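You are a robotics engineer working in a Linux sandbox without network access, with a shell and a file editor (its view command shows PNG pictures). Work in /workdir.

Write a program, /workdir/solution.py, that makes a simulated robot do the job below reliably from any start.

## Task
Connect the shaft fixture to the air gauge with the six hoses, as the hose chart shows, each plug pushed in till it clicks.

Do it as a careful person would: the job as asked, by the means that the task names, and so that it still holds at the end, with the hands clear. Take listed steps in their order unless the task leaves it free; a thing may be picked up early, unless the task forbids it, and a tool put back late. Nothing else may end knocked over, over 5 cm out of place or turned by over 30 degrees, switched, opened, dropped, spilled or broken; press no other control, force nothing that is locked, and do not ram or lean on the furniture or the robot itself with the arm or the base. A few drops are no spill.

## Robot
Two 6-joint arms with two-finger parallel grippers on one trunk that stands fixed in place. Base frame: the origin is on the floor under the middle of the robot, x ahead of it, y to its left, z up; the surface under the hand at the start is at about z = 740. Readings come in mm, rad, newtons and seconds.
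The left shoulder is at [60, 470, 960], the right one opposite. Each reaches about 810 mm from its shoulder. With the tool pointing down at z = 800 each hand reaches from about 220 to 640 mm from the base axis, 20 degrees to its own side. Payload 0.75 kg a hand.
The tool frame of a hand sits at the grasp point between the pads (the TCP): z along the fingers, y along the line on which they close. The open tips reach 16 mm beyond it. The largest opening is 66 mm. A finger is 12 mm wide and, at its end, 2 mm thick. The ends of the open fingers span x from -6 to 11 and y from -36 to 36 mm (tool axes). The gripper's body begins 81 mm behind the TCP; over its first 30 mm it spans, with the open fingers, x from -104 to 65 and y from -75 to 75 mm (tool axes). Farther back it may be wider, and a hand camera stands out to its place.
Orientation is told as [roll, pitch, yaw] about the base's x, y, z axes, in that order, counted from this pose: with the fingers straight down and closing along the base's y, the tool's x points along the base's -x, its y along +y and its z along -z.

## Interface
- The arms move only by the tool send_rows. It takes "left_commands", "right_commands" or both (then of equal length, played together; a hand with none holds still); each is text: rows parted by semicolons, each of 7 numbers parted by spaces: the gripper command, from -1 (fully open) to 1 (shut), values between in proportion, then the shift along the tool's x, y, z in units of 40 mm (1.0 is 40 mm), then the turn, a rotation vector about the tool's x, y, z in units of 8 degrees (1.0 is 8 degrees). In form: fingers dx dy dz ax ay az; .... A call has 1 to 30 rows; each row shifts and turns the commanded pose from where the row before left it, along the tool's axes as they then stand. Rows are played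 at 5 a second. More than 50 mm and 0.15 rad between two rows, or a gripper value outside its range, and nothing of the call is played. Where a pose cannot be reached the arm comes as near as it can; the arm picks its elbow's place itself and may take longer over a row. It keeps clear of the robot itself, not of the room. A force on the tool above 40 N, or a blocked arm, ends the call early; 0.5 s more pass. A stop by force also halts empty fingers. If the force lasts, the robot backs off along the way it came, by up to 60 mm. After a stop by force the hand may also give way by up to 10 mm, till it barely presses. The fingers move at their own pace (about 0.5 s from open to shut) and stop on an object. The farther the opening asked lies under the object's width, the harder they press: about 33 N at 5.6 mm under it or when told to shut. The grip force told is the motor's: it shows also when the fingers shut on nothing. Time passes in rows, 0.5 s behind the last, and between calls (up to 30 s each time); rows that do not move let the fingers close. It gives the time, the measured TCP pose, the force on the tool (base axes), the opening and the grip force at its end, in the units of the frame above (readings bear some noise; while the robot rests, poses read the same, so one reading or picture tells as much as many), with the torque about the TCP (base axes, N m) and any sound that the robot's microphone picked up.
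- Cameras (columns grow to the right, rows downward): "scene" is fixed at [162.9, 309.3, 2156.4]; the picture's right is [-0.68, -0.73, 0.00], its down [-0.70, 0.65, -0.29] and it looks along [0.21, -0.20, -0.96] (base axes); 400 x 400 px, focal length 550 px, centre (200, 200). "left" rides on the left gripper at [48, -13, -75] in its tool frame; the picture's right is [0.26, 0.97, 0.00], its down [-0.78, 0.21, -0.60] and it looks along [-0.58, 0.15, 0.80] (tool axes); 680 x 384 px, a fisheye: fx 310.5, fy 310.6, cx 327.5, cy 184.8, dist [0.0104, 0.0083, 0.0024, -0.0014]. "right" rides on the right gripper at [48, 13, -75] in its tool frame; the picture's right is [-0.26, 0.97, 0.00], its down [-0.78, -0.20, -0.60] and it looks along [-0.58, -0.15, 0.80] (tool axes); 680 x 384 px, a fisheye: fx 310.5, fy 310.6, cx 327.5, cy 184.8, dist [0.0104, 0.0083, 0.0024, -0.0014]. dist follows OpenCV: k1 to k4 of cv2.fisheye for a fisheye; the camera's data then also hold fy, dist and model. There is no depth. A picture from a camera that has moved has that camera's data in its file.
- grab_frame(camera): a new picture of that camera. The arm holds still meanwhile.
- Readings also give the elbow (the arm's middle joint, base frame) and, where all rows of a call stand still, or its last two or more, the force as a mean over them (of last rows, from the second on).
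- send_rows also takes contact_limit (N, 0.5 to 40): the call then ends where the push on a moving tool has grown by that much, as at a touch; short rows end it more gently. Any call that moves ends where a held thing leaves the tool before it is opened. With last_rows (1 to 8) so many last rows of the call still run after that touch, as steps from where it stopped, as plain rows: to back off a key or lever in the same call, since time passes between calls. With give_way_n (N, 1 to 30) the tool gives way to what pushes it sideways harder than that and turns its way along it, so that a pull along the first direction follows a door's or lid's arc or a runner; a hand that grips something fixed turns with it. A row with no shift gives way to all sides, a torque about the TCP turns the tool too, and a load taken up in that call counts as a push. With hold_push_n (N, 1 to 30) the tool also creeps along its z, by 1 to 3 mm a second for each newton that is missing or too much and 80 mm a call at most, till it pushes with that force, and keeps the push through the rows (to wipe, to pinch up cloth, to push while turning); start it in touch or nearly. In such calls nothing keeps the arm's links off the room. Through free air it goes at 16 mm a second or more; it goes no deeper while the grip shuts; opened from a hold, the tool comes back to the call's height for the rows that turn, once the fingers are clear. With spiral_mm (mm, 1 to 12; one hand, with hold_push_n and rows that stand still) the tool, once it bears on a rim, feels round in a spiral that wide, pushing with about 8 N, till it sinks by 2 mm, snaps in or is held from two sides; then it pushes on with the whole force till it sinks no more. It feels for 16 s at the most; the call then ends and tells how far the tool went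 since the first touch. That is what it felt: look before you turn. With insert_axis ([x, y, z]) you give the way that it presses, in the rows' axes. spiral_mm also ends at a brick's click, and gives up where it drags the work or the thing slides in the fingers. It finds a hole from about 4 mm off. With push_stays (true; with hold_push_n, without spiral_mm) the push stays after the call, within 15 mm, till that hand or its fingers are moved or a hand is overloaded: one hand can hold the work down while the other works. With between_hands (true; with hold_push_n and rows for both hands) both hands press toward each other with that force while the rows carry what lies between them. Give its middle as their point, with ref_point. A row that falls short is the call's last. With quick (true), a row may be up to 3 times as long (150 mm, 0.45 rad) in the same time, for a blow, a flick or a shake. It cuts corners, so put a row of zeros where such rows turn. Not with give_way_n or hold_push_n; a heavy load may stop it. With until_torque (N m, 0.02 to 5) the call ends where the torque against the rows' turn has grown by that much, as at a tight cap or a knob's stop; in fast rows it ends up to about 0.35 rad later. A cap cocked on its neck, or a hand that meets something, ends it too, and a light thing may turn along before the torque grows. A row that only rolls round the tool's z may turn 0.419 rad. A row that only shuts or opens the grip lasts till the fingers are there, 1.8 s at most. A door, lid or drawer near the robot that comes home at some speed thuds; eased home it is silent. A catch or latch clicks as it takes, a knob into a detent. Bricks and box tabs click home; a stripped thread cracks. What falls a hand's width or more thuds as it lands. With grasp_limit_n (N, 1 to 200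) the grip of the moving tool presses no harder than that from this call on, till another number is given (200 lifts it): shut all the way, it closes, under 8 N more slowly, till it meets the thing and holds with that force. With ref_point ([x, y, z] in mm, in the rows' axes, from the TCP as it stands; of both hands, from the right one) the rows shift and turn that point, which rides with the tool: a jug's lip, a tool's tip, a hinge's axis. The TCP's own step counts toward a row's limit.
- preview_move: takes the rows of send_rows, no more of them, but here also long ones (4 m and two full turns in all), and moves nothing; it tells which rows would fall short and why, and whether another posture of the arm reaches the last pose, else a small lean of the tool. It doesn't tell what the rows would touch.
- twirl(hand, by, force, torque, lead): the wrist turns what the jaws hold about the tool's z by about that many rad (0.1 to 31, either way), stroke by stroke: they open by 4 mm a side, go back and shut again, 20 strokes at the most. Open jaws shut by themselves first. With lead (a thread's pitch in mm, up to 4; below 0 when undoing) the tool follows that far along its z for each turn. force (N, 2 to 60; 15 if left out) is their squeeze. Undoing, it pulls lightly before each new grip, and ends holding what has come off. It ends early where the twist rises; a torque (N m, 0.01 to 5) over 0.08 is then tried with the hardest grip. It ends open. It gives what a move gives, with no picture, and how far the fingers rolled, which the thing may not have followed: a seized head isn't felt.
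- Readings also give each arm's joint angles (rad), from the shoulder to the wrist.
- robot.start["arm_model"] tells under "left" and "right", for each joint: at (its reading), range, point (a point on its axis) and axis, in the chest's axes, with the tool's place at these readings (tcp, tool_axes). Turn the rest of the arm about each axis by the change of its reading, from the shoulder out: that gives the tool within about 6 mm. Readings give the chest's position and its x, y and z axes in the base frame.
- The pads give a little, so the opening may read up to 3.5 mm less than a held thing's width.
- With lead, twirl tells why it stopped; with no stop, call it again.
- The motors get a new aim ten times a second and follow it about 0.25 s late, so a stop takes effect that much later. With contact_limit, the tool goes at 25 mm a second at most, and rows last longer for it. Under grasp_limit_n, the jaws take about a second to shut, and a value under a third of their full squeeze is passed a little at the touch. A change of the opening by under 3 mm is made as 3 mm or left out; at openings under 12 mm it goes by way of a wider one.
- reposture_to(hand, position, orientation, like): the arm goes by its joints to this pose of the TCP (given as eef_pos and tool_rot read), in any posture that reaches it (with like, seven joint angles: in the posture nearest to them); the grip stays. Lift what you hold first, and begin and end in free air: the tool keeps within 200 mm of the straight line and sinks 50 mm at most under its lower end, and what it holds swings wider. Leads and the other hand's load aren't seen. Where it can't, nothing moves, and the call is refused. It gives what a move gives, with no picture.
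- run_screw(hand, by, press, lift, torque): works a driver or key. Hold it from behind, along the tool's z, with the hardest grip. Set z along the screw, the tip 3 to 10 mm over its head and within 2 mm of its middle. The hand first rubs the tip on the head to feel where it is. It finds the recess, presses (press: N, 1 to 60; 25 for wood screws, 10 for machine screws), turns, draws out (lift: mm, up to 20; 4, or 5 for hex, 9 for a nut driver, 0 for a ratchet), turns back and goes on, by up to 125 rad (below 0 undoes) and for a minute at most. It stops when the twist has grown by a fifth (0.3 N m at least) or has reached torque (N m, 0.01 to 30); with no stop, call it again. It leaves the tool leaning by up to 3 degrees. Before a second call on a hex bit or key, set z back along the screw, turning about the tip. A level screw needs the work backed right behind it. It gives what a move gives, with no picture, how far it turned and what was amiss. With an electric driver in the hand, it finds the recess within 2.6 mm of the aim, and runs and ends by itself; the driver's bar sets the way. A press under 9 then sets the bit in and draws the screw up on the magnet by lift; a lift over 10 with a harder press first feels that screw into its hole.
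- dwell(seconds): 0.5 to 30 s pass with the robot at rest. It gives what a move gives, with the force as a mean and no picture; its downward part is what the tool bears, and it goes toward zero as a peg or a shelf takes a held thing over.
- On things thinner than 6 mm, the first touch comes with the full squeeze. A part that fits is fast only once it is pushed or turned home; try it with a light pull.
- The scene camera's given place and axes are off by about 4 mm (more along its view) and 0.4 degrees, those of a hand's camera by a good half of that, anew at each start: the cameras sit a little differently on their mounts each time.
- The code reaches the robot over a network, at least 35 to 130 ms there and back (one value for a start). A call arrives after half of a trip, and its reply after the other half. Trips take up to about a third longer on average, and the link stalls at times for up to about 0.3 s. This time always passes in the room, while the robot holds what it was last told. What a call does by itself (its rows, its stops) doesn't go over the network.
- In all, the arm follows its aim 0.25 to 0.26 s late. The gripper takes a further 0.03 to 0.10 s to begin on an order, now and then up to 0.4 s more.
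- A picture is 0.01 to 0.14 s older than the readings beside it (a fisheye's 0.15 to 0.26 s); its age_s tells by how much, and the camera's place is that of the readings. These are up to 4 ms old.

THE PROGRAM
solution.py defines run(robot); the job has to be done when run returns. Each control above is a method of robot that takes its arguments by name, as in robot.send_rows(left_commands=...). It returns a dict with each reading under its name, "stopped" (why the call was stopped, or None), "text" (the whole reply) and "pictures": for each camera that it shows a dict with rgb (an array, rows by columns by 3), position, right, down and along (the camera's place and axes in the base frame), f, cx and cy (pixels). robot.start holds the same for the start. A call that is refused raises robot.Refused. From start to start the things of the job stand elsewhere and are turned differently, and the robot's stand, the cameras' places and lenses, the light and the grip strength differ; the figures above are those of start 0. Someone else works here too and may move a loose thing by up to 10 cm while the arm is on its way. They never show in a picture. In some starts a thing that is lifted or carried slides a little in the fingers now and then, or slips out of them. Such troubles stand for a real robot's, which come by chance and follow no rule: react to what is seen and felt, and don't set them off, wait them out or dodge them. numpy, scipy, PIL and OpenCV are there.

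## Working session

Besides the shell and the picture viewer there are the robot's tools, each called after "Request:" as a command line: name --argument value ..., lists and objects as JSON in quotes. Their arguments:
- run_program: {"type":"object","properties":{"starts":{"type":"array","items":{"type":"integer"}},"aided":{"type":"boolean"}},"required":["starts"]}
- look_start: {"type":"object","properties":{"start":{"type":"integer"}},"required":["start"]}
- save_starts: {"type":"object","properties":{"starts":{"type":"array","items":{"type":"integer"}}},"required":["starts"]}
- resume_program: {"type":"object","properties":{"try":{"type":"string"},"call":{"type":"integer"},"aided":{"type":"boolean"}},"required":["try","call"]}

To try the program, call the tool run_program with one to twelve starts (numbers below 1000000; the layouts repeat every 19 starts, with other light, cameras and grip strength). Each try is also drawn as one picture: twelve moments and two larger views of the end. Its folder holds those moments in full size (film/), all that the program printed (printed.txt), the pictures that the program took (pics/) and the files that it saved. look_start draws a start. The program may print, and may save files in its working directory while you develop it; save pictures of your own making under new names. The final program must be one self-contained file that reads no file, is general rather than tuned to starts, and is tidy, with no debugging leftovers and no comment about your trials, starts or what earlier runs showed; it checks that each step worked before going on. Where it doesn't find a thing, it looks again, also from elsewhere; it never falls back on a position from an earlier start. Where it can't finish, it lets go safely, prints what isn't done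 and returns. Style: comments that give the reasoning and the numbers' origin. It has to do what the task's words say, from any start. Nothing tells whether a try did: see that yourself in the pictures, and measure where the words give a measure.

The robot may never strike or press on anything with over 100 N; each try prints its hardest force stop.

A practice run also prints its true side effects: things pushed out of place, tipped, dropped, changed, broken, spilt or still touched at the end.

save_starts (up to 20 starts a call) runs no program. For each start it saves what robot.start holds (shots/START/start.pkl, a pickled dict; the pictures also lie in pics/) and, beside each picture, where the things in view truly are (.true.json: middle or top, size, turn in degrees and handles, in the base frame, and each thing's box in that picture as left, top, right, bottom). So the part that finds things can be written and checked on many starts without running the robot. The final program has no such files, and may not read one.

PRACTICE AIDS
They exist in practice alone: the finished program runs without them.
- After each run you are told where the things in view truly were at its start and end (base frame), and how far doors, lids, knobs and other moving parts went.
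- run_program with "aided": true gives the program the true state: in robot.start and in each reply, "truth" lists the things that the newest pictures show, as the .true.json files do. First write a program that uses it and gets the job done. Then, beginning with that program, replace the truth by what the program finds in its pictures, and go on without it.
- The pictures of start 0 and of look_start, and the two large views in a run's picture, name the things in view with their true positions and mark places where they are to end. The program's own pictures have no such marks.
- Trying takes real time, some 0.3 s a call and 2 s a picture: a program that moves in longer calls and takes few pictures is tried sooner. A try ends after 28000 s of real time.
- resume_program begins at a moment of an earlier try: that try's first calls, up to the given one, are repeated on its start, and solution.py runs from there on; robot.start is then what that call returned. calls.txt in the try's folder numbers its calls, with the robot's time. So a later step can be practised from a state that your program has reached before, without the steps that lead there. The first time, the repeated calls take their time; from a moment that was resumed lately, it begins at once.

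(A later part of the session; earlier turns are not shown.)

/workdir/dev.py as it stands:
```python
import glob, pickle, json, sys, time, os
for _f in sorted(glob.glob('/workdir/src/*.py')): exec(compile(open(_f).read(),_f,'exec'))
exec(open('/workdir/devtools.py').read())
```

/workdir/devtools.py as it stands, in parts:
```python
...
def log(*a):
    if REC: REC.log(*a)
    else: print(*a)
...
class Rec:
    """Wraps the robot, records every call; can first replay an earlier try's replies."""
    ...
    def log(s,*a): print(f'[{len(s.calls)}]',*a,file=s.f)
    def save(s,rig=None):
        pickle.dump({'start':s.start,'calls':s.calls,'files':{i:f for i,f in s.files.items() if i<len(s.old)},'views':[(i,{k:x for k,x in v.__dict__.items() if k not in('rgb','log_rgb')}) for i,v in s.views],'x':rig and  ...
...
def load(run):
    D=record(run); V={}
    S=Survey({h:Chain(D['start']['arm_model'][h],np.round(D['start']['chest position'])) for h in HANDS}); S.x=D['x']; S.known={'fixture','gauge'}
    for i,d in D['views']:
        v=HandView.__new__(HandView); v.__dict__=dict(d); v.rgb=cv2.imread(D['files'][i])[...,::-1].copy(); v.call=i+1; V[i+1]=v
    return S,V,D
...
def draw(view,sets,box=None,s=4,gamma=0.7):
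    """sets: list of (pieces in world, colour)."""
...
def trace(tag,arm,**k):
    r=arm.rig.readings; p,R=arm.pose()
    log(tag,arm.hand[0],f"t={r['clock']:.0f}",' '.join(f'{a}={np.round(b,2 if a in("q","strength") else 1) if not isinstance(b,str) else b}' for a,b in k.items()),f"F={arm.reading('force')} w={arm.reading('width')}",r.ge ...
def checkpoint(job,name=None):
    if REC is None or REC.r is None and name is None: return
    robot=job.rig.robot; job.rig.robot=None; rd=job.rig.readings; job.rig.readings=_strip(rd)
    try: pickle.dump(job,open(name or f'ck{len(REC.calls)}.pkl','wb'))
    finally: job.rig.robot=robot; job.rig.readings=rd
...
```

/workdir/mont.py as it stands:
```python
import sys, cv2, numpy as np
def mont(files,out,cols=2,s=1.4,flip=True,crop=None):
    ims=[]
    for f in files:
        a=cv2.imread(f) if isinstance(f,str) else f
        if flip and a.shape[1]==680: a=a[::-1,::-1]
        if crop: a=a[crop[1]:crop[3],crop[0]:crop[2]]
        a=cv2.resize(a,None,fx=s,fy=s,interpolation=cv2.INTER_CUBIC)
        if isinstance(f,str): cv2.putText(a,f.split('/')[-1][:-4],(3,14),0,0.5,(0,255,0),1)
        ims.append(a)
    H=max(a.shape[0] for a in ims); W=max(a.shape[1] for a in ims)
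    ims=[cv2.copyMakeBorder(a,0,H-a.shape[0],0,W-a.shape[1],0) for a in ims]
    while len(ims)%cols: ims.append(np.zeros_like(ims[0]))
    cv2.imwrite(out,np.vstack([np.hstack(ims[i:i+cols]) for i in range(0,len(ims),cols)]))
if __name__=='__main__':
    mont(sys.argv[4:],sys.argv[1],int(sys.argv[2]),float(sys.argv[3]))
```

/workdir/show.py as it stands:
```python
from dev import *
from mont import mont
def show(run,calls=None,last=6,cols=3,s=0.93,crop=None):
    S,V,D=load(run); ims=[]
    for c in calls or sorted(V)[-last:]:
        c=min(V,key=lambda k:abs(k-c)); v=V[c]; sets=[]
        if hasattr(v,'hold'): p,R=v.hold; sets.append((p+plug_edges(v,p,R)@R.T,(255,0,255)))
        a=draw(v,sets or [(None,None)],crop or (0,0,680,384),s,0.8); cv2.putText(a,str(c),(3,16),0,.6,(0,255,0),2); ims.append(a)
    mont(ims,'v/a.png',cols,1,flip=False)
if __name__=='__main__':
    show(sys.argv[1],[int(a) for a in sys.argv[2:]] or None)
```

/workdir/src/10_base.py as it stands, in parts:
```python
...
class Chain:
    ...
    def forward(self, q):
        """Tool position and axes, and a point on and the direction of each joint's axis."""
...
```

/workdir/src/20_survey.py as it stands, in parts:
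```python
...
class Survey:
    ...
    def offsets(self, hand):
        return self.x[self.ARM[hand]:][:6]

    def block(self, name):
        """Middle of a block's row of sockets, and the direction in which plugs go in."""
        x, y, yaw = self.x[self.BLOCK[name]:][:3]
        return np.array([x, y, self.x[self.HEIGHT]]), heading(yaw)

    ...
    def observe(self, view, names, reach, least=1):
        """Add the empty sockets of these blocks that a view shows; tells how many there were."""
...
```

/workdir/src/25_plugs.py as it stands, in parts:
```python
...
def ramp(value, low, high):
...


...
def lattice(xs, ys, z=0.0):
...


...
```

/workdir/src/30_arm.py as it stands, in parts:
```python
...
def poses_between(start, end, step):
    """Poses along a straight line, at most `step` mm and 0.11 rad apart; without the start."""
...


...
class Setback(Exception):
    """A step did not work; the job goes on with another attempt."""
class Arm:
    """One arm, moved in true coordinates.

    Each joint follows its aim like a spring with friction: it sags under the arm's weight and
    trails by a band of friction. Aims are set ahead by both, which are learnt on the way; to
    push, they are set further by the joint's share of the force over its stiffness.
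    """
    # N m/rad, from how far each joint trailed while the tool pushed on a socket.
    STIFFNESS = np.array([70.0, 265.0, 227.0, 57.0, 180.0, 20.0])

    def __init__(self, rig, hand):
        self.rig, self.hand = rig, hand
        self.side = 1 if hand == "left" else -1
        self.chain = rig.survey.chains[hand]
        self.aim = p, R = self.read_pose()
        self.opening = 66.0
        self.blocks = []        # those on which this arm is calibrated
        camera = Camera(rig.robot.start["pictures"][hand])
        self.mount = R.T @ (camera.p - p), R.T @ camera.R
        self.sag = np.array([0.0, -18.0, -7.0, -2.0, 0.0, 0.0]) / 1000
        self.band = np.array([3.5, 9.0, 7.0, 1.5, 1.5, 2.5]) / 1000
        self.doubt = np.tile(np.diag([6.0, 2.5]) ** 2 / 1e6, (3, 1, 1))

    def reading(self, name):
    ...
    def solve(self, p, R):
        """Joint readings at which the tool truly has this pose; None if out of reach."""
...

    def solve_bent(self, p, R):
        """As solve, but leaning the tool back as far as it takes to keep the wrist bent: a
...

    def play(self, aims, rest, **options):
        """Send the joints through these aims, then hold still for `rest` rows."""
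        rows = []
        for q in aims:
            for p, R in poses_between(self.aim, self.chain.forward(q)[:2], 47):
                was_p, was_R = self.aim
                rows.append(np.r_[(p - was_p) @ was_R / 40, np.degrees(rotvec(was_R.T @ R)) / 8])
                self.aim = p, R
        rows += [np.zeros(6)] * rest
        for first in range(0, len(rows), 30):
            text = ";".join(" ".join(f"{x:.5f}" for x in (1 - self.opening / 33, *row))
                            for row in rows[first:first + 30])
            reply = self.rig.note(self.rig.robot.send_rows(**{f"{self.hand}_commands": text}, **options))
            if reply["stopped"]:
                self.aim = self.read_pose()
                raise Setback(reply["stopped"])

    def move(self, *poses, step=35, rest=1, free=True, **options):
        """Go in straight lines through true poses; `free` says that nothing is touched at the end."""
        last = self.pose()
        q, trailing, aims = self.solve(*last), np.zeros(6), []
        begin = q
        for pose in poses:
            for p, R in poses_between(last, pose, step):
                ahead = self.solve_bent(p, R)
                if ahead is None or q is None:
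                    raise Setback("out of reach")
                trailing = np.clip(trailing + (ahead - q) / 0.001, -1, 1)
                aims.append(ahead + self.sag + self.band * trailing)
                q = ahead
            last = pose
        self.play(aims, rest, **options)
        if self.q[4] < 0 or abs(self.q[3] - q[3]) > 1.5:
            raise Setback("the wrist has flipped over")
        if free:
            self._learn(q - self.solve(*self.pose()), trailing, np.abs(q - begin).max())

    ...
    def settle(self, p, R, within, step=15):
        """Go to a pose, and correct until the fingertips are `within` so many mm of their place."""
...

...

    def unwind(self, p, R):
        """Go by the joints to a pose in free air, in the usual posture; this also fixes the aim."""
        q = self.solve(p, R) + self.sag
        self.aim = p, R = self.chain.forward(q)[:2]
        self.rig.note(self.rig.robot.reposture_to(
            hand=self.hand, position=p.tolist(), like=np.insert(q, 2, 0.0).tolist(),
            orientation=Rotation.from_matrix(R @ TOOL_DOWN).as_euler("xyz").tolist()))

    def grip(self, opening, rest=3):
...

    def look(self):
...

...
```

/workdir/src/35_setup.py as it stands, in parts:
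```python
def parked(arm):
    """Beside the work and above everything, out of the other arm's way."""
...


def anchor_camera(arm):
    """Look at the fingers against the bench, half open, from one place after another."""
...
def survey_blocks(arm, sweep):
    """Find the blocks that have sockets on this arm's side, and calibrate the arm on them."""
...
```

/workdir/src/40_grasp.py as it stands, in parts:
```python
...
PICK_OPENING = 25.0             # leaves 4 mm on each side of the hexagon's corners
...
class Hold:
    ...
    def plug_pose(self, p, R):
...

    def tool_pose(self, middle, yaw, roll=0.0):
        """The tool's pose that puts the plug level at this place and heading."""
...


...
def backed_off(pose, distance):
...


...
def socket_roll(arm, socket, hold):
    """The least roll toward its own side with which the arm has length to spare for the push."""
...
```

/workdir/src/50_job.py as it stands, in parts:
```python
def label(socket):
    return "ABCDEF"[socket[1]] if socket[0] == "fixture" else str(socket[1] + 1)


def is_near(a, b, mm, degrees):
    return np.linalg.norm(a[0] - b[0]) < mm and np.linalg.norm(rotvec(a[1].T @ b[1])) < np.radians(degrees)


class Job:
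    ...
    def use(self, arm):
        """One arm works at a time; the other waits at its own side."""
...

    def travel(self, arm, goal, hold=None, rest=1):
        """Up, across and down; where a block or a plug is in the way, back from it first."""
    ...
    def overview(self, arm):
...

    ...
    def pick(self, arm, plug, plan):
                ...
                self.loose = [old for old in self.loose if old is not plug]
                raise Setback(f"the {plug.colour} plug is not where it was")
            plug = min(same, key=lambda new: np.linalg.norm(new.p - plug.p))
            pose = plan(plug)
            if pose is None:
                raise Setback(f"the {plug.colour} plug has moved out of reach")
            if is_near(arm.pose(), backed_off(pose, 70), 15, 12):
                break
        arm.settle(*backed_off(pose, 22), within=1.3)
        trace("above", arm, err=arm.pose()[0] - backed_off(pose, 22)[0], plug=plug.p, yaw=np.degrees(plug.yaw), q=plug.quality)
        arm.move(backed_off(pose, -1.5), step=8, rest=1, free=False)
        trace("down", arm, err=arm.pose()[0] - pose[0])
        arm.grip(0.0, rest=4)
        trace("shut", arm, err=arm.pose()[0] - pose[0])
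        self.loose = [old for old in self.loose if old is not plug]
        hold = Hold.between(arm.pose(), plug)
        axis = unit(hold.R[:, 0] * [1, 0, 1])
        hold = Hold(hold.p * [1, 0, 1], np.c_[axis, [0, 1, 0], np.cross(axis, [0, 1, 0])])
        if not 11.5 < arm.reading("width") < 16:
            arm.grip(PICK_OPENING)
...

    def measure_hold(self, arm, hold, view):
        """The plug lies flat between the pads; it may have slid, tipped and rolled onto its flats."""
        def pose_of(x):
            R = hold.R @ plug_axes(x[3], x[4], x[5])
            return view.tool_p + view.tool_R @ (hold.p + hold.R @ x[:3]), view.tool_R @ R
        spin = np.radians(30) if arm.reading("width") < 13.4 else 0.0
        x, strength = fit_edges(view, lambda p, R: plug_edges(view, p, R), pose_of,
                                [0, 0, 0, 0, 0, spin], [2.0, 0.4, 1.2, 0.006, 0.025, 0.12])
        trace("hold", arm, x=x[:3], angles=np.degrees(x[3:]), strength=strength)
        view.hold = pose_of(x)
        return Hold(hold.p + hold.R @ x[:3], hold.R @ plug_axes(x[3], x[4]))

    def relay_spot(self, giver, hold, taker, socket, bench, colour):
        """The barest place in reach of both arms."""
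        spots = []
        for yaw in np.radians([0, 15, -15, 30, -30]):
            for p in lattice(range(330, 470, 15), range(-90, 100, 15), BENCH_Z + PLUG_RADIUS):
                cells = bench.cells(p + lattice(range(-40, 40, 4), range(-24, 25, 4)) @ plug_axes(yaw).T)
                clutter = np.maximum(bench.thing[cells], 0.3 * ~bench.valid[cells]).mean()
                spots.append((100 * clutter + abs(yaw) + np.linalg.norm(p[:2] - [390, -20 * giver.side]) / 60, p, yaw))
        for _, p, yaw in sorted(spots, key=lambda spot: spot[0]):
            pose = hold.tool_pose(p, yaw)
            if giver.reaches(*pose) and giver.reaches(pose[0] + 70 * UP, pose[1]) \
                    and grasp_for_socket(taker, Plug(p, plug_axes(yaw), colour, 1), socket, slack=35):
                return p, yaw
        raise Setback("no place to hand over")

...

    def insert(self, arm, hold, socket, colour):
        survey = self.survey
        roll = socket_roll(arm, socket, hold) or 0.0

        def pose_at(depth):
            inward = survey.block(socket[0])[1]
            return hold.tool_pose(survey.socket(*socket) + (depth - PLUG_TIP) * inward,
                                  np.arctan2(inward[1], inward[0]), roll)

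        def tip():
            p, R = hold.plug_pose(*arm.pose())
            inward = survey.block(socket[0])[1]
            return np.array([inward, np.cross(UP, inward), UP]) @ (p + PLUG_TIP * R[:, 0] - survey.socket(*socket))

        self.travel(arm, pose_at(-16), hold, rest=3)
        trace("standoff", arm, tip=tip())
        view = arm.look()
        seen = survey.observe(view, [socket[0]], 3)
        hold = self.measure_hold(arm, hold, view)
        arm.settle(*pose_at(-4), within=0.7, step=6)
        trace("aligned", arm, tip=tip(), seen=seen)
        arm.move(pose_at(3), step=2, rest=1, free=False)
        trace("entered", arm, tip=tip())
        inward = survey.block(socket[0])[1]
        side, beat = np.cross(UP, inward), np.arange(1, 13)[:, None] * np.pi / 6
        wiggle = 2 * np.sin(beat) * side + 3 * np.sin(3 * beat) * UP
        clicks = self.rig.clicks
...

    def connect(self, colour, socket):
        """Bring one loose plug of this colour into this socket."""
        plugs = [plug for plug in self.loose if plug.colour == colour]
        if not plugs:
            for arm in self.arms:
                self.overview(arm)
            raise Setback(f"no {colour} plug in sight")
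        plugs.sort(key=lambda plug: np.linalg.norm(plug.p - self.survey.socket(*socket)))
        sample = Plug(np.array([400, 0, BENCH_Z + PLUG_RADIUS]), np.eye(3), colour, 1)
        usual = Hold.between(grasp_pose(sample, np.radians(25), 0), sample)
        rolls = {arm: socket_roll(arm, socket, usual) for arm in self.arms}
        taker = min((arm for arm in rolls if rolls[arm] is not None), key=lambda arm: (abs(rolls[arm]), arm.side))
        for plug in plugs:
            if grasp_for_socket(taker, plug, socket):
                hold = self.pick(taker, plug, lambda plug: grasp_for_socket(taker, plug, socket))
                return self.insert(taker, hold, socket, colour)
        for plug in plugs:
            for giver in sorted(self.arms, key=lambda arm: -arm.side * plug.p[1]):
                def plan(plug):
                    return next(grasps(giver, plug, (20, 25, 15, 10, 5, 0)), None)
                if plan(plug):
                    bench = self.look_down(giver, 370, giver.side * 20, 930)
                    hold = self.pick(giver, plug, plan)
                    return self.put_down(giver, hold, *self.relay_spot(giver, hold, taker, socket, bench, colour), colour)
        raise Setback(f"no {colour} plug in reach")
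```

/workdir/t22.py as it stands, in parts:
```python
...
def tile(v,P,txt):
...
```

```bash
cd /workdir && python - <<'EOF'
import re
s=open('src/30_arm.py').read()
a=s.index('    def move(self, *poses'); b=s.index('    def unwind(self')
new='''    def move(self, *poses, step=35, rest=1, free=True):
        """Go in straight lines through true poses; `free` says that nothing is touched at the end.
        At speed, momentum takes the joints some way into their band of friction."""
        last = self.pose()
        q, way, aims = self.solve(*last), np.zeros(6), []
        for pose in poses:
            for p, R in poses_between(last, pose, step):
                ahead = self.solve_bent(p, R)
                if ahead is None or q is None:
                    raise Setback("out of reach")
                way = np.clip(way + (ahead - q) / 0.001, -1, 1)
                aims.append(ahead + self.sag + 0.65 * self.band * way)
                q = ahead
            last = pose
        self.play(aims, rest)
        if self.q[4] < 0 or abs(self.q[3] - q[3]) > 1.5:
            raise Setback("the wrist has flipped over")
        if free:
            self._learn(q, 0 * way)

    def creep(self, pose, rows=3, free=True):
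        """A short, slow step. A few of them in one direction end within about 1 mm."""
        q, goal = self.solve(*self.pose()), self.solve(*pose)
        if q is None or goal is None:
            raise Setback("out of reach")
        way = np.clip((goal - q) / 0.0007, -1, 1)
        self.play(np.linspace(q, goal, rows + 1)[1:] + self.sag + self.band * way, 1)
        if free:
            self._learn(goal, way)

    def _learn(self, goal, way):
        """Take over only part of a miss: the joints' aims carry some 1.5 mrad of noise."""
        miss = np.clip(goal - self.solve(*self.pose()), -0.008, 0.008)
        self.sag += [0.4, 0.4, 0.4, 0.1, 0.1, 0.1] * miss
        self.band[:3] = np.clip(self.band + 0.12 * way * miss, 0.003, 0.022)[:3]

    def press(self, pose, at, force, shake=True):
        """Hold a pose while the point `at` pushes on what it touches. Shaking the big joints
        across their bands of friction lets the tool find its place, so that a plug can't wedge."""
        q = self.solve(*pose)
        if q is None:
            raise Setback("out of reach")
        _, _, points, axes = self.chain.forward(q + self.rig.survey.offsets(self.hand))
        aim = q + self.sag + np.cross(axes, at - points) @ force / 1000 / self.STIFFNESS
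        self.play(aim + self.band * self.SHAKE if shake else [aim], 1)

'''
s=s[:a]+new+s[b:]
s=s.replace('''    STIFFNESS = np.array([70.0, 265.0, 227.0, 57.0, 180.0, 20.0])
''','''    STIFFNESS = np.array([70.0, 265.0, 227.0, 57.0, 180.0, 20.0])
    # In bands of friction, row by row; it dies down, so that each joint ends in its band's middle.
    SHAKE = np.zeros((11, 6))
    SHAKE[:, 0] = 1.3, 1.3, 1.3, -1.2, -1.2, -1.2, 1.1, 1.1, -1.0, -1.0, 0
    SHAKE[:, 1] = SHAKE[:, 2] = 1.25, 1.25, -1.25, -1.25, 1.15, 1.15, -1.1, -1.1, 0.95, 0.95, 0
''')
s=s.replace('''        self.sag = np.array([0.0, -18.0, -7.0, -2.0, 0.0, 0.0]) / 1000
        self.band = np.array([3.5, 9.0, 7.0, 1.5, 1.5, 2.5]) / 1000
        self.doubt = np.tile(np.diag([6.0, 2.5]) ** 2 / 1e6, (3, 1, 1))
''','''        self.sag = np.array([0.0, -20.0, -6.0, -2.0, 0.0, 0.0]) / 1000
        self.band = np.array([7.0, 13.0, 9.0, 1.5, 1.5, 2.5]) / 1000
''')
s=s.replace("def play(self, aims, rest, **options):","def play(self, aims, rest):").replace('": text}, **options))','": text}))')
open('src/30_arm.py','w').write(s)

open('src/45_insert.py','w').write('''class Insertion:
    """A held plug on its way into a socket. Places are those of the plug's tip, told from the
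    socket's mouth as (depth, left, up)."""
    STANDOFF = -26.0
    SEATED = PLUG_TIP - PLUG_SHOULDER
    # A call ends as blocked where the waist trails by 0.13 rad.
    WAIST_TORQUE = 1000 * 0.108 * Arm.STIFFNESS[0]

    def __init__(self, arm, hold, socket):
        self.arm, self.hold, self.socket, self.survey = arm, hold, socket, arm.rig.survey
        self.roll = socket_roll(arm, socket, hold) or 0.0
        self.offset = np.zeros(2)

    def frame(self):
        inward = self.survey.block(self.socket[0])[1]
        return self.survey.socket(*self.socket), np.array([inward, np.cross(UP, inward), UP])

    def pose(self, depth):
        mouth, axes = self.frame()
        middle = mouth + np.r_[depth - PLUG_TIP, self.offset] @ axes
        return self.hold.tool_pose(middle, np.arctan2(axes[0, 1], axes[0, 0]), self.roll)

    def tip(self):
        (mouth, axes), (p, R) = self.frame(), self.hold.plug_pose(*self.arm.pose())
        return axes @ (p + PLUG_TIP * R[:, 0] - mouth)

    def inspect(self):
        """From the standoff the camera has both the plug and its socket in view."""
        view = self.arm.look()
        seen = self.survey.observe(view, [self.socket[0]], 3)
        self.hold = measure_hold(self.arm, self.hold, view)
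        trace("inspect", self.arm, seen=seen, tip=self.tip())

    def line_up(self):
        """Creep up to 3 mm before the mouth; where that ends too far aside, take a new run-up."""
        for attempt in range(4):
            if attempt:
                self.arm.creep(self.pose(-18), free=False)
            for depth in (-17, -10, -3)[bool(attempt):]:
                self.arm.creep(self.pose(depth))
            trace("lined", self.arm, tip=self.tip(), off=self.offset)
            if np.linalg.norm(self.tip()[1:] - self.offset) < 1.4:
                return

    def enter(self):
        """Get the nipple into the bore, whose chamfer catches it within about 1.8 mm. Each miss
        rules out a patch of the face; the next try aims at the likeliest place that is left."""
        places = lattice(*[np.arange(-5, 5.1, 0.5)] * 2)[:, :2]
        nearness = np.exp(-((places[:, None] - places) ** 2).sum(-1) / (2 * 1.3 ** 2))
        belief = nearness[len(places) // 2].copy()
        for _ in range(6):
            self.inspect()
            self.offset = places[np.argmax(nearness @ belief)]
            self.line_up()
            self.arm.creep(self.pose(6), rows=4, free=False)
            trace("poked", self.arm, tip=self.tip())
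            for force in (4, 7):
                if self.tip()[0] > 1.2:
                    self.press(force)
                if self.tip()[0] > 4.5:
                    return
            belief *= 0.1 + ramp(np.linalg.norm(places - self.tip()[1:], axis=1), 1.2, 2.4)
            self.arm.move(self.pose(self.STANDOFF), step=8, rest=3, free=False)
        raise Setback(f"the plug does not enter socket {label(self.socket)}")

    def press(self, force, lift=0.0, shake=True):
        """Push along the socket's axis. Where that asks too much of the soft waist, the push
        turns toward the line from the shoulder, and the bore takes the sideways part."""
        mouth, axes = self.frame()
        levers = np.cross(mouth - self.arm.chain.shoulder, axes)[:, 2]
        torque = levers[0] * force
        side = (np.clip(torque, -self.WAIST_TORQUE, self.WAIST_TORQUE) - torque) / levers[1]
        self.arm.press(self.pose(self.tip()[0] + np.sign(force)), mouth, [force, side, lift] @ axes, shake)
        trace("push", self.arm, F=force, side=side, lift=lift, tip=self.tip())

    def push_home(self):
        """Push ever harder, until the click; tells whether it came. A pushed plug tends to
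        buckle up or down in the fingers, so the tool's height is steered back meanwhile."""
        clicks, lift = self.arm.rig.clicks, 0.0
        for force in (9, 13, 17, 20, 23, 26, 29, 32, 34):
            self.press(force, lift)
            depth, _, height = self.tip()
            lift = np.clip(lift - 0.3 * (height - self.offset[1]), -4, 4)
            if self.arm.rig.clicks > clicks or depth > self.SEATED + 5:
                break
        self.press(0, shake=False)
        return self.arm.rig.clicks > clicks
''')

s=open('src/50_job.py').read()
a=s.index('    def measure_hold('); b=s.index('    def relay_spot(')
mh=s[a:b]; s=s[:a]+s[b:]
mh='\n'.join(l[4:] for l in mh.split('\n')).replace('measure_hold(self, arm','measure_hold(arm')
g=open('src/40_grasp.py').read()
a=s.index('def label('); b=s.index('def is_near(')
g+='\n\n'+mh+'\n'+s[a:b].rstrip()+'\n'; s=s[:a]+s[b:]
open('src/40_grasp.py','w').write(g)
a=s.index('    def insert(self'); b=s.index('    def connect(self')
s=s[:a]+'''    def insert(self, arm, hold, socket, colour):
        way = Insertion(arm, hold, socket)
        self.travel(arm, way.pose(way.STANDOFF), hold, rest=3)
        way.enter()
        clicked = way.push_home()
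        self.survey.filled[socket] = colour
        arm.grip(PICK_OPENING)
        arm.move(backed_off(arm.pose(), 70), step=20, rest=3)
        arm.look()
        trace("done" if clicked else "NOCLICK", arm, socket=label(socket))

'''+s[b:]
a=s.index('        arm.settle(*backed_off(pose, 22)'); b=s.index('        trace("down"')
s=s[:a]+'''        for attempt in range(3):
            arm.move(backed_off(pose, 34), step=15, free=not attempt)
            for distance in (25, 17):
                arm.creep(backed_off(pose, distance))
            miss = arm.pose()[0] - backed_off(pose, 17)[0]
            trace("above", arm, err=miss, plug=plug.p, yaw=np.degrees(plug.yaw), q=plug.quality)
            if np.linalg.norm(miss) < 2.0:
                break
        arm.creep(backed_off(pose, -1.0), rows=5, free=False)
'''+s[b:]
open('src/50_job.py','w').write(s)
EOF
cat > flow.py <<'EOF'
import sys; sys.path.insert(0,'/workdir')
from dev import *
PLAN=[('blue',('gauge',0)),('blue',('fixture',1)),('black',('fixture',4)),('white',('gauge',4)),('white',('fixture',5)),('black',('gauge',5)),('red',('fixture',0)),('red',('gauge',1)),('green',('gauge',2)),('green',('fixture',3)),('yellow',('fixture',2)),('yellow',('gauge',3))]
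def run(robot):
    robot=Rec(robot); job=Job(robot); rig=job.rig; S=rig.survey
    try:
        for arm in job.arms: arm.unwind(*parked(arm))
        for arm in job.arms:
            job.use(arm); anchor_camera(arm)
            survey_blocks(arm,((330,200,860),(330,40,860)))
            job.overview(arm)
        log([(P.colour,P.p.round().tolist()) for P in job.loose])
        for colour,socket in PLAN:
            for _ in range(4):
                log('=====',colour,label(socket)); checkpoint(job)
                try: job.connect(colour,socket)
                except Setback as e:
                    log('SETBACK',e)
                    if job.active.opening==0:
                        arm=job.active; arm.look(); arm.grip(25); arm.move(backed_off(arm.pose(),70),rest=3); arm.look(); break
                if socket in S.filled: break
    except Exception: log(traceback.format_exc())
    finally: robot.save(rig)
EOF
cp flow.py solution.py; python -c "from dev import *"
```

```text
(no output)
```

Request:
run_program --starts '[20,22,23,25]'

```text
start 20: the program ran to its end; ended at 836 s after 482 calls; force stops 0; side effects: none; picture: runs/019_start20/film.png
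truly, at the start (base frame, mm): red air hose middle [302.0, 50.0, 743.0]; red hose plug middle [428.0, 87.0, 747.0], turned -167.0 degrees; red hose plug middle [433.0, 31.0, 747.0], turned 180.0 degrees; blue air hose middle [356.0, -197.0, 743.0]; blue hose plug middle [478.0, -152.0, 747.0], turned -165.0 degrees; blue hose plug middle [491.0, -207.0, 747.0], turned 176.0 degrees; yellow air hose middle [343.0, 236.0, 743.0]; yellow hose plug middle [469.0, 276.0, 747.0], turned -174.0 degrees; yellow hose plug middle [475.0, 220.0, 747.0], turned -175.0 degrees; green air hose middle [425.0, -449.0, 743.0]; green hose plug middle [554.0, -417.0, 747.0], turned -170.0 degrees; black air hose middle [306.0, -70.0, 743.0]; black hose plug middle [438.0, -55.0, 747.0], turned -177.0 degrees; black hose plug middle [432.0, -110.0, 747.0], turned 168.0 degrees; white air hose middle [295.0, -332.0, 743.0]; white hose plug middle [387.0, -236.0, 747.0], turned -131.0 degrees
truly, at the end (base frame, mm): red air hose middle [370.0, 105.0, 751.0]; red hose plug middle [523.0, 113.0, 785.0], turned 104.0 degrees; red hose plug middle [420.0, -27.0, 747.0], turned -165.0 degrees; blue air hose middle [389.0, -100.0, 758.0]; blue hose plug middle [524.0, -143.0, 785.0], turned -92.0 degrees; blue hose plug middle [443.0, 10.0, 750.0], turned 8.0 degrees; yellow air hose middle [416.0, 116.0, 764.0]; yellow hose plug middle [407.0, 11.0, 748.0], turned -153.0 degrees; yellow hose plug middle [524.0, 45.0, 785.0], turned 79.0 degrees; green air hose middle [424.0, -101.0, 776.0]; green hose plug middle [523.0, -211.0, 785.0], turned -72.0 degrees; green hose plug middle [523.0, 10.0, 785.0], turned -85.0 degrees; black air hose middle [366.0, -25.0, 751.0]; black hose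 plug middle [523.0, -24.0, 785.0], turned -93.0 degrees; black hose plug middle [433.0, -112.0, 747.0], turned -98.0 degrees; white air hose middle [407.0, -169.0, 767.0]

start 22: the program ran to its end; ended at 984 s after 566 calls; force stops 0; side effects: none; picture: runs/019_start22/film.png
truly, at the start (base frame, mm): red air hose middle [309.0, 53.0, 743.0]; red hose plug middle [436.0, 86.0, 747.0], turned -169.0 degrees; red hose plug middle [439.0, 30.0, 747.0], turned 178.0 degrees; blue air hose middle [317.0, -95.0, 746.0]; blue hose plug middle [435.0, -146.0, 747.0], turned -98.0 degrees; blue hose plug middle [411.0, -194.0, 747.0], turned -139.0 degrees; yellow air hose middle [320.0, 311.0, 743.0]; yellow hose plug middle [443.0, 264.0, 747.0], turned 148.0 degrees; yellow hose plug middle [413.0, 217.0, 747.0], turned 146.0 degrees; green air hose middle [352.0, -399.0, 743.0]; green hose plug middle [481.0, -370.0, 747.0], turned -171.0 degrees; green hose plug middle [481.0, -426.0, 747.0], turned 174.0 degrees; black air hose middle [329.0, -53.0, 744.0]; black hose plug middle [453.0, -7.0, 747.0], turned 110.0 degrees; black hose plug middle [461.0, -62.0, 747.0], turned 102.0 degrees; white air hose middle [288.0, -267.0, 743.0]
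truly, at the end (base frame, mm): red air hose middle [387.0, 90.0, 753.0]; red hose plug middle [524.0, 113.0, 785.0], turned 94.0 degrees; red hose plug middle [501.0, 34.0, 747.0], turned -105.0 degrees; blue air hose middle [438.0, -26.0, 765.0]; blue hose plug middle [524.0, -143.0, 785.0], turned 91.0 degrees; blue hose plug middle [523.0, 78.0, 785.0], turned 92.0 degrees; yellow air hose middle [418.0, -56.0, 768.0]; yellow hose plug middle [485.0, -179.0, 749.0], turned -120.0 degrees; yellow hose plug middle [524.0, 44.0, 785.0], turned 96.0 degrees; green air hose middle [492.0, -148.0, 797.0]; green hose plug middle [524.0, -211.0, 784.0], turned -100.0 degrees; green hose plug middle [523.0, 10.0, 785.0], turned -85.0 degrees; black air hose middle [400.0, 21.0, 754.0]; black hose plug middle [524.0, -23.0, 784.0], turned -108.0 degrees; black hose plug middle [486.0, -61.0, 747.0], turned 23.0 degrees; white air hose middle [426.0, -166.0, 766.0]

start 23: the program ran to its end; ended at 950 s after 532 calls; force stops 0; side effects: none; picture: runs/019_start23/film.png
truly, at the start (base frame, mm): red air hose middle [362.0, 144.0, 745.0]; red hose plug middle [482.0, 94.0, 747.0], turned -111.0 degrees; red hose plug middle [453.0, 46.0, 747.0], turned -152.0 degrees; blue air hose middle [280.0, -197.0, 744.0]; blue hose plug middle [390.0, -125.0, 747.0], turned -120.0 degrees; blue hose plug middle [411.0, -175.0, 747.0], turned 19.0 degrees; yellow air hose middle [310.0, 248.0, 745.0]; yellow hose plug middle [445.0, 235.0, 747.0], turned 89.0 degrees; yellow hose plug middle [422.0, 187.0, 747.0], turned 112.0 degrees; green air hose middle [403.0, -530.0, 743.0]; green hose plug middle [496.0, -436.0, 747.0], turned -138.0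 degrees; green hose plug middle [526.0, -483.0, 747.0], turned -153.0 degrees; black air hose middle [335.0, -68.0, 743.0]; black hose plug middle [460.0, -65.0, 747.0], turned -173.0 degrees; black hose plug middle [459.0, -121.0, 747.0], turned 110.0 degrees; white air hose middle [315.0, -238.0, 744.0]
truly, at the end (base frame, mm): red air hose middle [419.0, -35.0, 767.0]; red hose plug middle [524.0, 112.0, 785.0], turned 92.0 degrees; red hose plug middle [524.0, -177.0, 785.0], turned 132.0 degrees; blue air hose middle [409.0, -34.0, 764.0]; blue hose plug middle [524.0, 79.0, 785.0], turned 92.0 degrees; blue hose plug middle [524.0, -143.0, 785.0], turned 97.0 degrees; yellow air hose middle [365.0, 8.0, 755.0]; yellow hose plug middle [397.0, 103.0, 747.0], turned 119.0 degrees; yellow hose plug middle [524.0, 45.0, 785.0], turned 84.0 degrees; green air hose middle [415.0, -97.0, 776.0]; green hose plug middle [520.0, -211.0, 785.0], turned 97.0 degrees; green hose plug middle [524.0, 11.0, 784.0], turned 90.0 degrees; black air hose middle [387.0, -19.0, 751.0]; black hose plug middle [523.0, -23.0, 785.0], turned 94.0 degrees; black hose plug middle [467.0, -129.0, 747.0], turned -139.0 degrees; white air hose middle [443.0, -150.0, 777.0]

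start 25: the program ran to its end; ended at 880 s after 499 calls; force stops 1, the hardest at 40 N; side effects: none; picture: runs/019_start25/film.png
truly, at the start (base frame, mm): red air hose middle [311.0, 128.0, 743.0]; red hose plug middle [445.0, 135.0, 747.0], turned -93.0 degrees; red hose plug middle [431.0, 81.0, 747.0], turned 157.0 degrees; blue air hose middle [361.0, -232.0, 743.0]; blue hose plug middle [464.0, -150.0, 747.0], turned -144.0 degrees; blue hose plug middle [489.0, -200.0, 747.0], turned -158.0 degrees; yellow air hose middle [417.0, 200.0, 743.0]; yellow hose plug middle [514.0, 282.0, 747.0], turned -125.0 degrees; yellow hose plug middle [547.0, 237.0, 747.0], turned -135.0 degrees; green air hose middle [370.0, -480.0, 743.0]; green hose plug middle [482.0, -409.0, 747.0], turned -151.0 degrees; green hose plug middle [502.0, -462.0, 747.0], turned -167.0 degrees; black air hose middle [331.0, 33.0, 743.0]; black hose plug middle [448.0, -29.0, 747.0], turned 169.0 degrees; white air hose middle [306.0, -368.0, 743.0]; white hose plug middle [405.0, -279.0, 747.0], turned -142.0 degrees
truly, at the end (base frame, mm): red air hose middle [419.0, -34.0, 769.0]; red hose plug middle [524.0, 113.0, 785.0], turned 99.0 degrees; red hose plug middle [524.0, -177.0, 785.0], turned 89.0 degrees; blue air hose middle [380.0, -160.0, 754.0]; blue hose plug middle [524.0, -143.0, 785.0], turned -101.0 degrees; blue hose plug middle [353.0, -50.0, 747.0], turned 150.0 degrees; yellow air hose middle [374.0, 8.0, 758.0]; yellow hose plug middle [431.0, 101.0, 747.0], turned 129.0 degrees; yellow hose plug middle [523.0, 45.0, 785.0], turned 89.0 degrees; green air hose middle [416.0, -100.0, 781.0]; green hose plug middle [524.0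, -211.0, 785.0], turned -104.0 degrees; green hose plug middle [520.0, 11.0, 786.0], turned 89.0 degrees; black air hose middle [383.0, -31.0, 754.0]; black hose plug middle [482.0, 35.0, 747.0], turned 102.0 degrees; black hose plug middle [524.0, -23.0, 785.0], turned -97.0 degrees; white air hose middle [407.0, -168.0, 765.0]
```

```bash
cd /workdir; cat > summ.py <<'EOF'
import sys,re,glob
for d in sorted(glob.glob(f'/workdir/runs/{sys.argv[1]}*')):
    print(d.split('/')[-1]); line=''
    for l in open(d+'/out.txt'):
        m=re.match(r'\[(\d+)\] (\S+)(.*)',l)
        if not m: print('   ',l.rstrip()[:200]); continue
        c,k,r=m.groups()
        if k=='=====': print(line); line=f' [{c}]{r}:'
        elif k=='SETBACK': line+=' !'+r[:70]
        elif k=='shut': line+=' '+r[1]+'G'+re.search(r'w=(\S+)',r)[1]
        elif k=='put': line+=' put'
        elif k=='poked': line+=' p'
        elif k=='push' and 'snap' in r: line+=' snap@'+re.search(r'F=(\d+)',r)[1]+' d='+re.search(r'tip=\[\s*(\S+)',r)[1]
        elif k in('done','NOCLICK'): line+=' '+k
        elif k in ('note',): line+=' {'+r.strip()[:90]+'}'
    print(line)
EOF
python summ.py 019
```

```text
019_start20

 [61] blue 1: rG14.6 p p snap@26 d=16.9 done
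 [94] blue B: rG14.6 put
 [110] blue B: ! no blue plug in sight
 [124] blue B: rG14.6 put
 [138] blue B: rG14.6 put
 [152] black E: rG14.6 p p snap@29 d=16.5 done
 [186] white 5: rG14.6 p p snap@26 d=14.9 done
 [220] white F: ! the white plug is not where it was
 [222] white F: ! no white plug in sight
 [236] white F: rG14.6 p snap@32 d=17.1 done
 [269] black 6: ! the black plug is not where it was
 [273] black 6: ! no black plug in sight
 [287] black 6: ! the black plug is not where it was
 [291] black 6: ! no black plug in sight
 [305] red A: lG14.6 p snap@26 d=13.9 done
 [330] red 2: ! the red plug has moved out of reach
 [335] red 2: lG14.6 put
 [350] red 2: ! the red plug is not where it was
 [353] red 2: lG14.6 put
 [368] green 3: rG14.6 p snap@26 d=14.7 done
 [393] green D: rG14.6 p snap@32 d=15.6 done
 [423] yellow C: lG14.6 p snap@29 d=14.5 done
 [456] yellow 4: lG14.6 put
 [475] yellow 4: ! the yellow plug has moved out of reach
 [478] yellow 4: ! the yellow plug has moved out of reach
 [480] yellow 4: ! the yellow plug has moved out of reach
019_start22

 [59] blue 1: rG14.6 p snap@29 d=14. done
 [88] blue B: rG14.6 put
 [104] blue B: lG14.6 put
 [122] blue B: lG12.8 p p snap@23 d=13.4 done
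 [157] black E: rG14.6 p snap@23 d=16.4 done
 [184] white 5: rG14.6 p p snap@29 d=15.7 done
 [219] white F: rG14.6 p snap@29 d=22.3 done
 [251] black 6: rG14.6 ! no place to hand over
 [264] red A: lG14.6 p snap@29 d=21.6 done
 [293] red 2: rG6.1 ! the fingers did not close on the red plug
 [305] red 2: ! no red plug in sight
 [319] red 2: lG3.8 ! the fingers did not close on the red plug
 [334] red 2: ! no red plug in sight
 [347] green 3: rG14.6 p p snap@29 d=19.2 done
 [383] green D: rG14.6 p snap@26 d=14. done
 [416] yellow C: lG14.6 p snap@32 d=21.8 done
 [446] yellow 4: lG14.6 put
 [465] yellow 4: rG14.2 put
 [482] yellow 4: ! no yellow plug in sight
 [496] yellow 4: rG14.6 p p p p p p ! the plug does not enter socket 4
019_start23

 [59] blue 1: rG14.4 p snap@29 d=17.3 done
 [85] blue B: rG14.4 put
 [99] blue B: lG14.4 p snap@26 d=17.8 done
 [129] black E: rG14.4 p p p p p snap@29 d=19.2 done
 [186] white 5: rG14.4 p snap@26 d=14.1 done
 [212] white F: rG14.4 p p snap@23 d=16.4 done
 [246] black 6: ! the black plug is not where it was
 [248] black 6: ! no black plug in sight
 [262] black 6: ! the black plug is not where it was
 [264] black 6: ! no black plug in sight
 [278] red A: lG14.4 p p snap@26 d=16.9 done
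 [318] red 2: lG12.8 put
 [338] red 2: rG14.4 p p snap@26 d=15.9 done
 [373] green 3: rG14.4 p NOCLICK
 [399] green D: rG14.4 put
 [415] green D: ! the green plug has moved out of reach
 [418] green D: rG14.4 put
 [435] green D: lG14.4 p p snap@26 d=18.5 done
 [471] yellow C: lG14.4 p snap@23 d=16.1 done
 [497] yellow 4: lG14.4 put
 [511] yellow 4: ! the yellow plug is not where it was
 [514] yellow 4: lG14.4 put
 [529] yellow 4: ! the yellow plug is not where it was
019_start25

 [63] blue 1: rG14.4 p snap@29 d=17.7 done
 [89] blue B: rG14.4 put
 [105] blue B: ! no blue plug in sight
 [119] blue B: rG14.4 put
 [133] blue B: rG14.4 put
 [147] black E: rG14.4 p snap@32 d=15.3 done
 [176] white 5: rG14.4 p snap@29 d=16.5 done
 [205] white F: ! the white plug is not where it was
 [207] white F: ! no white plug in sight
 [221] white F: rG14.4 p snap@20 d=13.1 done
 [244] black 6: lG14.4 ! no place to hand over
 [258] red A: lG14.4 p snap@32 d=17.2 done
 [285] red 2: ! the red plug is not where it was
 [289] red 2: lG14.4 put
 [303] red 2: rG14.4 p snap@26 d=15.6 done
 [328] green 3: rG14.4 p snap@29 d=16.3 done
 [356] green D: rG14.4 put
 [372] green D: ! the green plug has moved out of reach
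 [375] green D: rG14.4 put
 [392] green D: lG12.9 p p ! stopped in row 10 (left hand): the force on the tool passed its limit
 [427] yellow C: lG14.4 p snap@20 d=15. done
 [458] yellow 4: lG14.4 put
 [478] yellow 4: ! the yellow plug is not where it was
 [481] yellow 4: lG14.4 put
 [496] yellow 4: ! the yellow plug is not where it was
```

View /workdir/runs/019_start23/film.png

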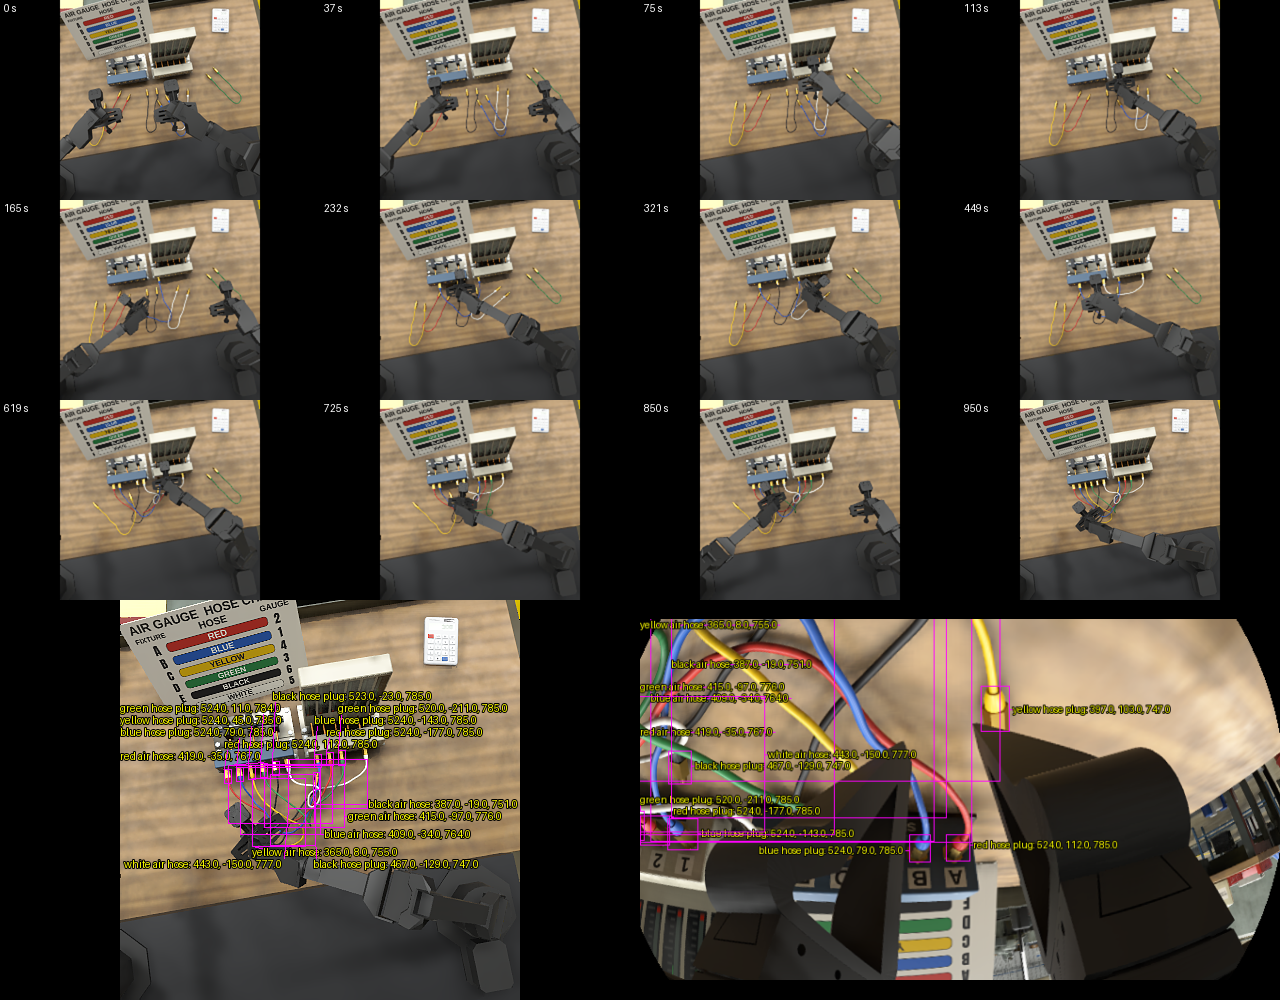

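```bash
cd /workdir && sed -n '/^\[94\]/,/^\[152\]/p' runs/019_start20/out.txt | cut -c1-170; python - <<'EOF'
from show import *
S,V,D=load('019_start20'); print([c for c in V if 90<c<156])
show('019_start20',[96,99,110,112,124,126,129,138,152],s=0.8)
EOF
```

```text
[94] done r t=139 socket=1 F=[6.9, 7.0, -2.6] w=24.7 
[94] ===== blue B
[103] above r t=152 err=[ 0.6  1.  -0.9] plug=[ 491.  -215.   746.9] yaw=-1.2 q=0.95 F=[-4.8, -3.0, 2.0] w=25.2 
[104] down r t=154 err=[-0.1  2.   1.1] F=[-7.0, -4.1, 8.8] w=25.2 
[105] shut r t=156 err=[ 3.7 -0.6  1.2] F=[-4.7, -3.1, 5.8] w=14.6 
[107] put r t=161 err=[-1.3  0.7 -1.9] F=[-2.3, -4.3, 3.6] w=14.6 
[110] ===== blue B
[124] SETBACK no blue plug in sight
[124] ===== blue B
[131] above r t=198 err=[-0.8 -1.1 -1.2] plug=[372.8  -9.8 746.7] yaw=80.6 q=0.86 F=[-5.6, -5.2, 3.1] w=25.2 
[132] down r t=200 err=[ 0.7 -0.7 -0.8] F=[-4.8, -9.3, 5.5] w=25.2 
[133] shut r t=201 err=[1.1 2.6 0.1] F=[-0.1, -1.1, 2.3] w=14.6 
[135] put r t=207 err=[ 0.4 -0.2 -0.7] F=[-5.9, -9.7, 4.5] w=14.6 
[138] ===== blue B
[145] above r t=222 err=[-0.8 -1.3 -0.2] plug=[438.8 -11.5 746.8] yaw=43.6 q=0.91 F=[-4.9, -6.4, 2.0] w=25.0 
[146] down r t=224 err=[-0.6 -0.8 -0.1] F=[-5.3, -6.0, 4.2] w=25.0 
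[147] shut r t=225 err=[-0.1 -1.  -0.2] F=[-6.1, -7.1, 2.6] w=14.6 
[149] put r t=230 err=[-0.6 -0.5  1.2] F=[-2.6, -6.1, 3.3] w=14.6 
[152] ===== black E
[94, 96, 98, 100, 110, 113, 115, 117, 120, 122, 124, 126, 128, 138, 140, 142, 152, 154]
```

View /workdir/v/a.png

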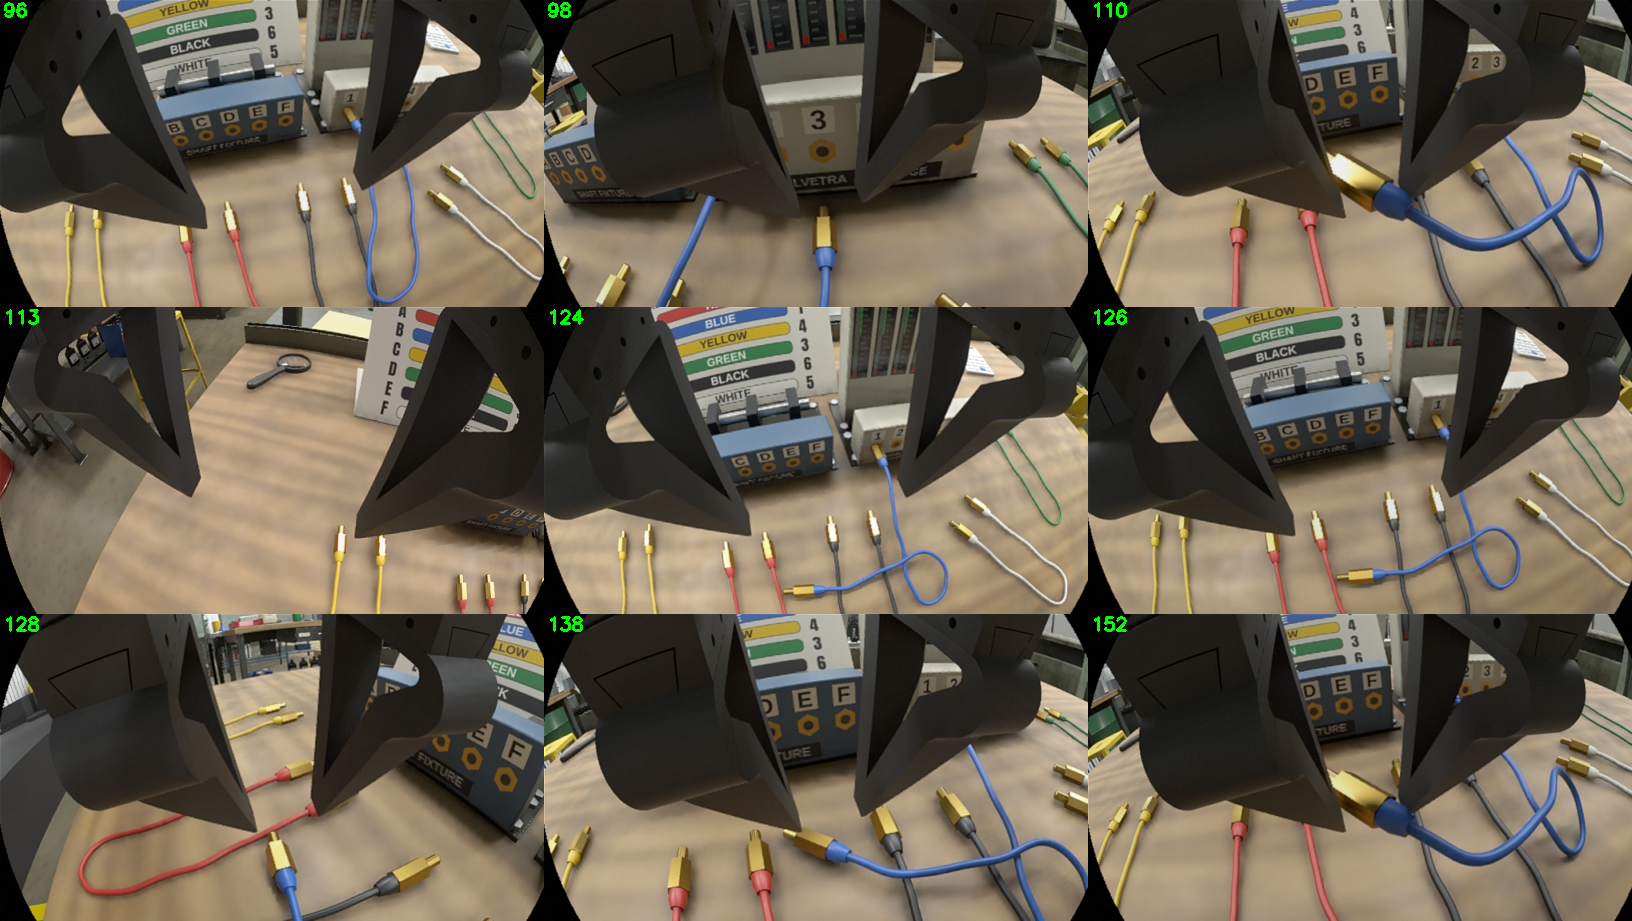

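```bash
cd /workdir && python - <<'EOF'
from show import *
ims=[]
for run,calls in (('019_start20',[271,303,305]),('019_start23',[248,260,262]),('019_start22',[296,317,319]),('019_start25',[207,219,221])):
    S,V,D=load(run)
    for c in calls:
        c=min(V,key=lambda k:abs(k-c)); a=draw(V[c],[(None,None)],(0,0,680,384),0.93,0.8); cv2.putText(a,run[-2:]+' '+str(c),(3,16),0,.6,(0,255,0),2); ims.append(a)
mont(ims,'v/a.png',3,1,flip=False)
EOF
```

```text
(no output)
```

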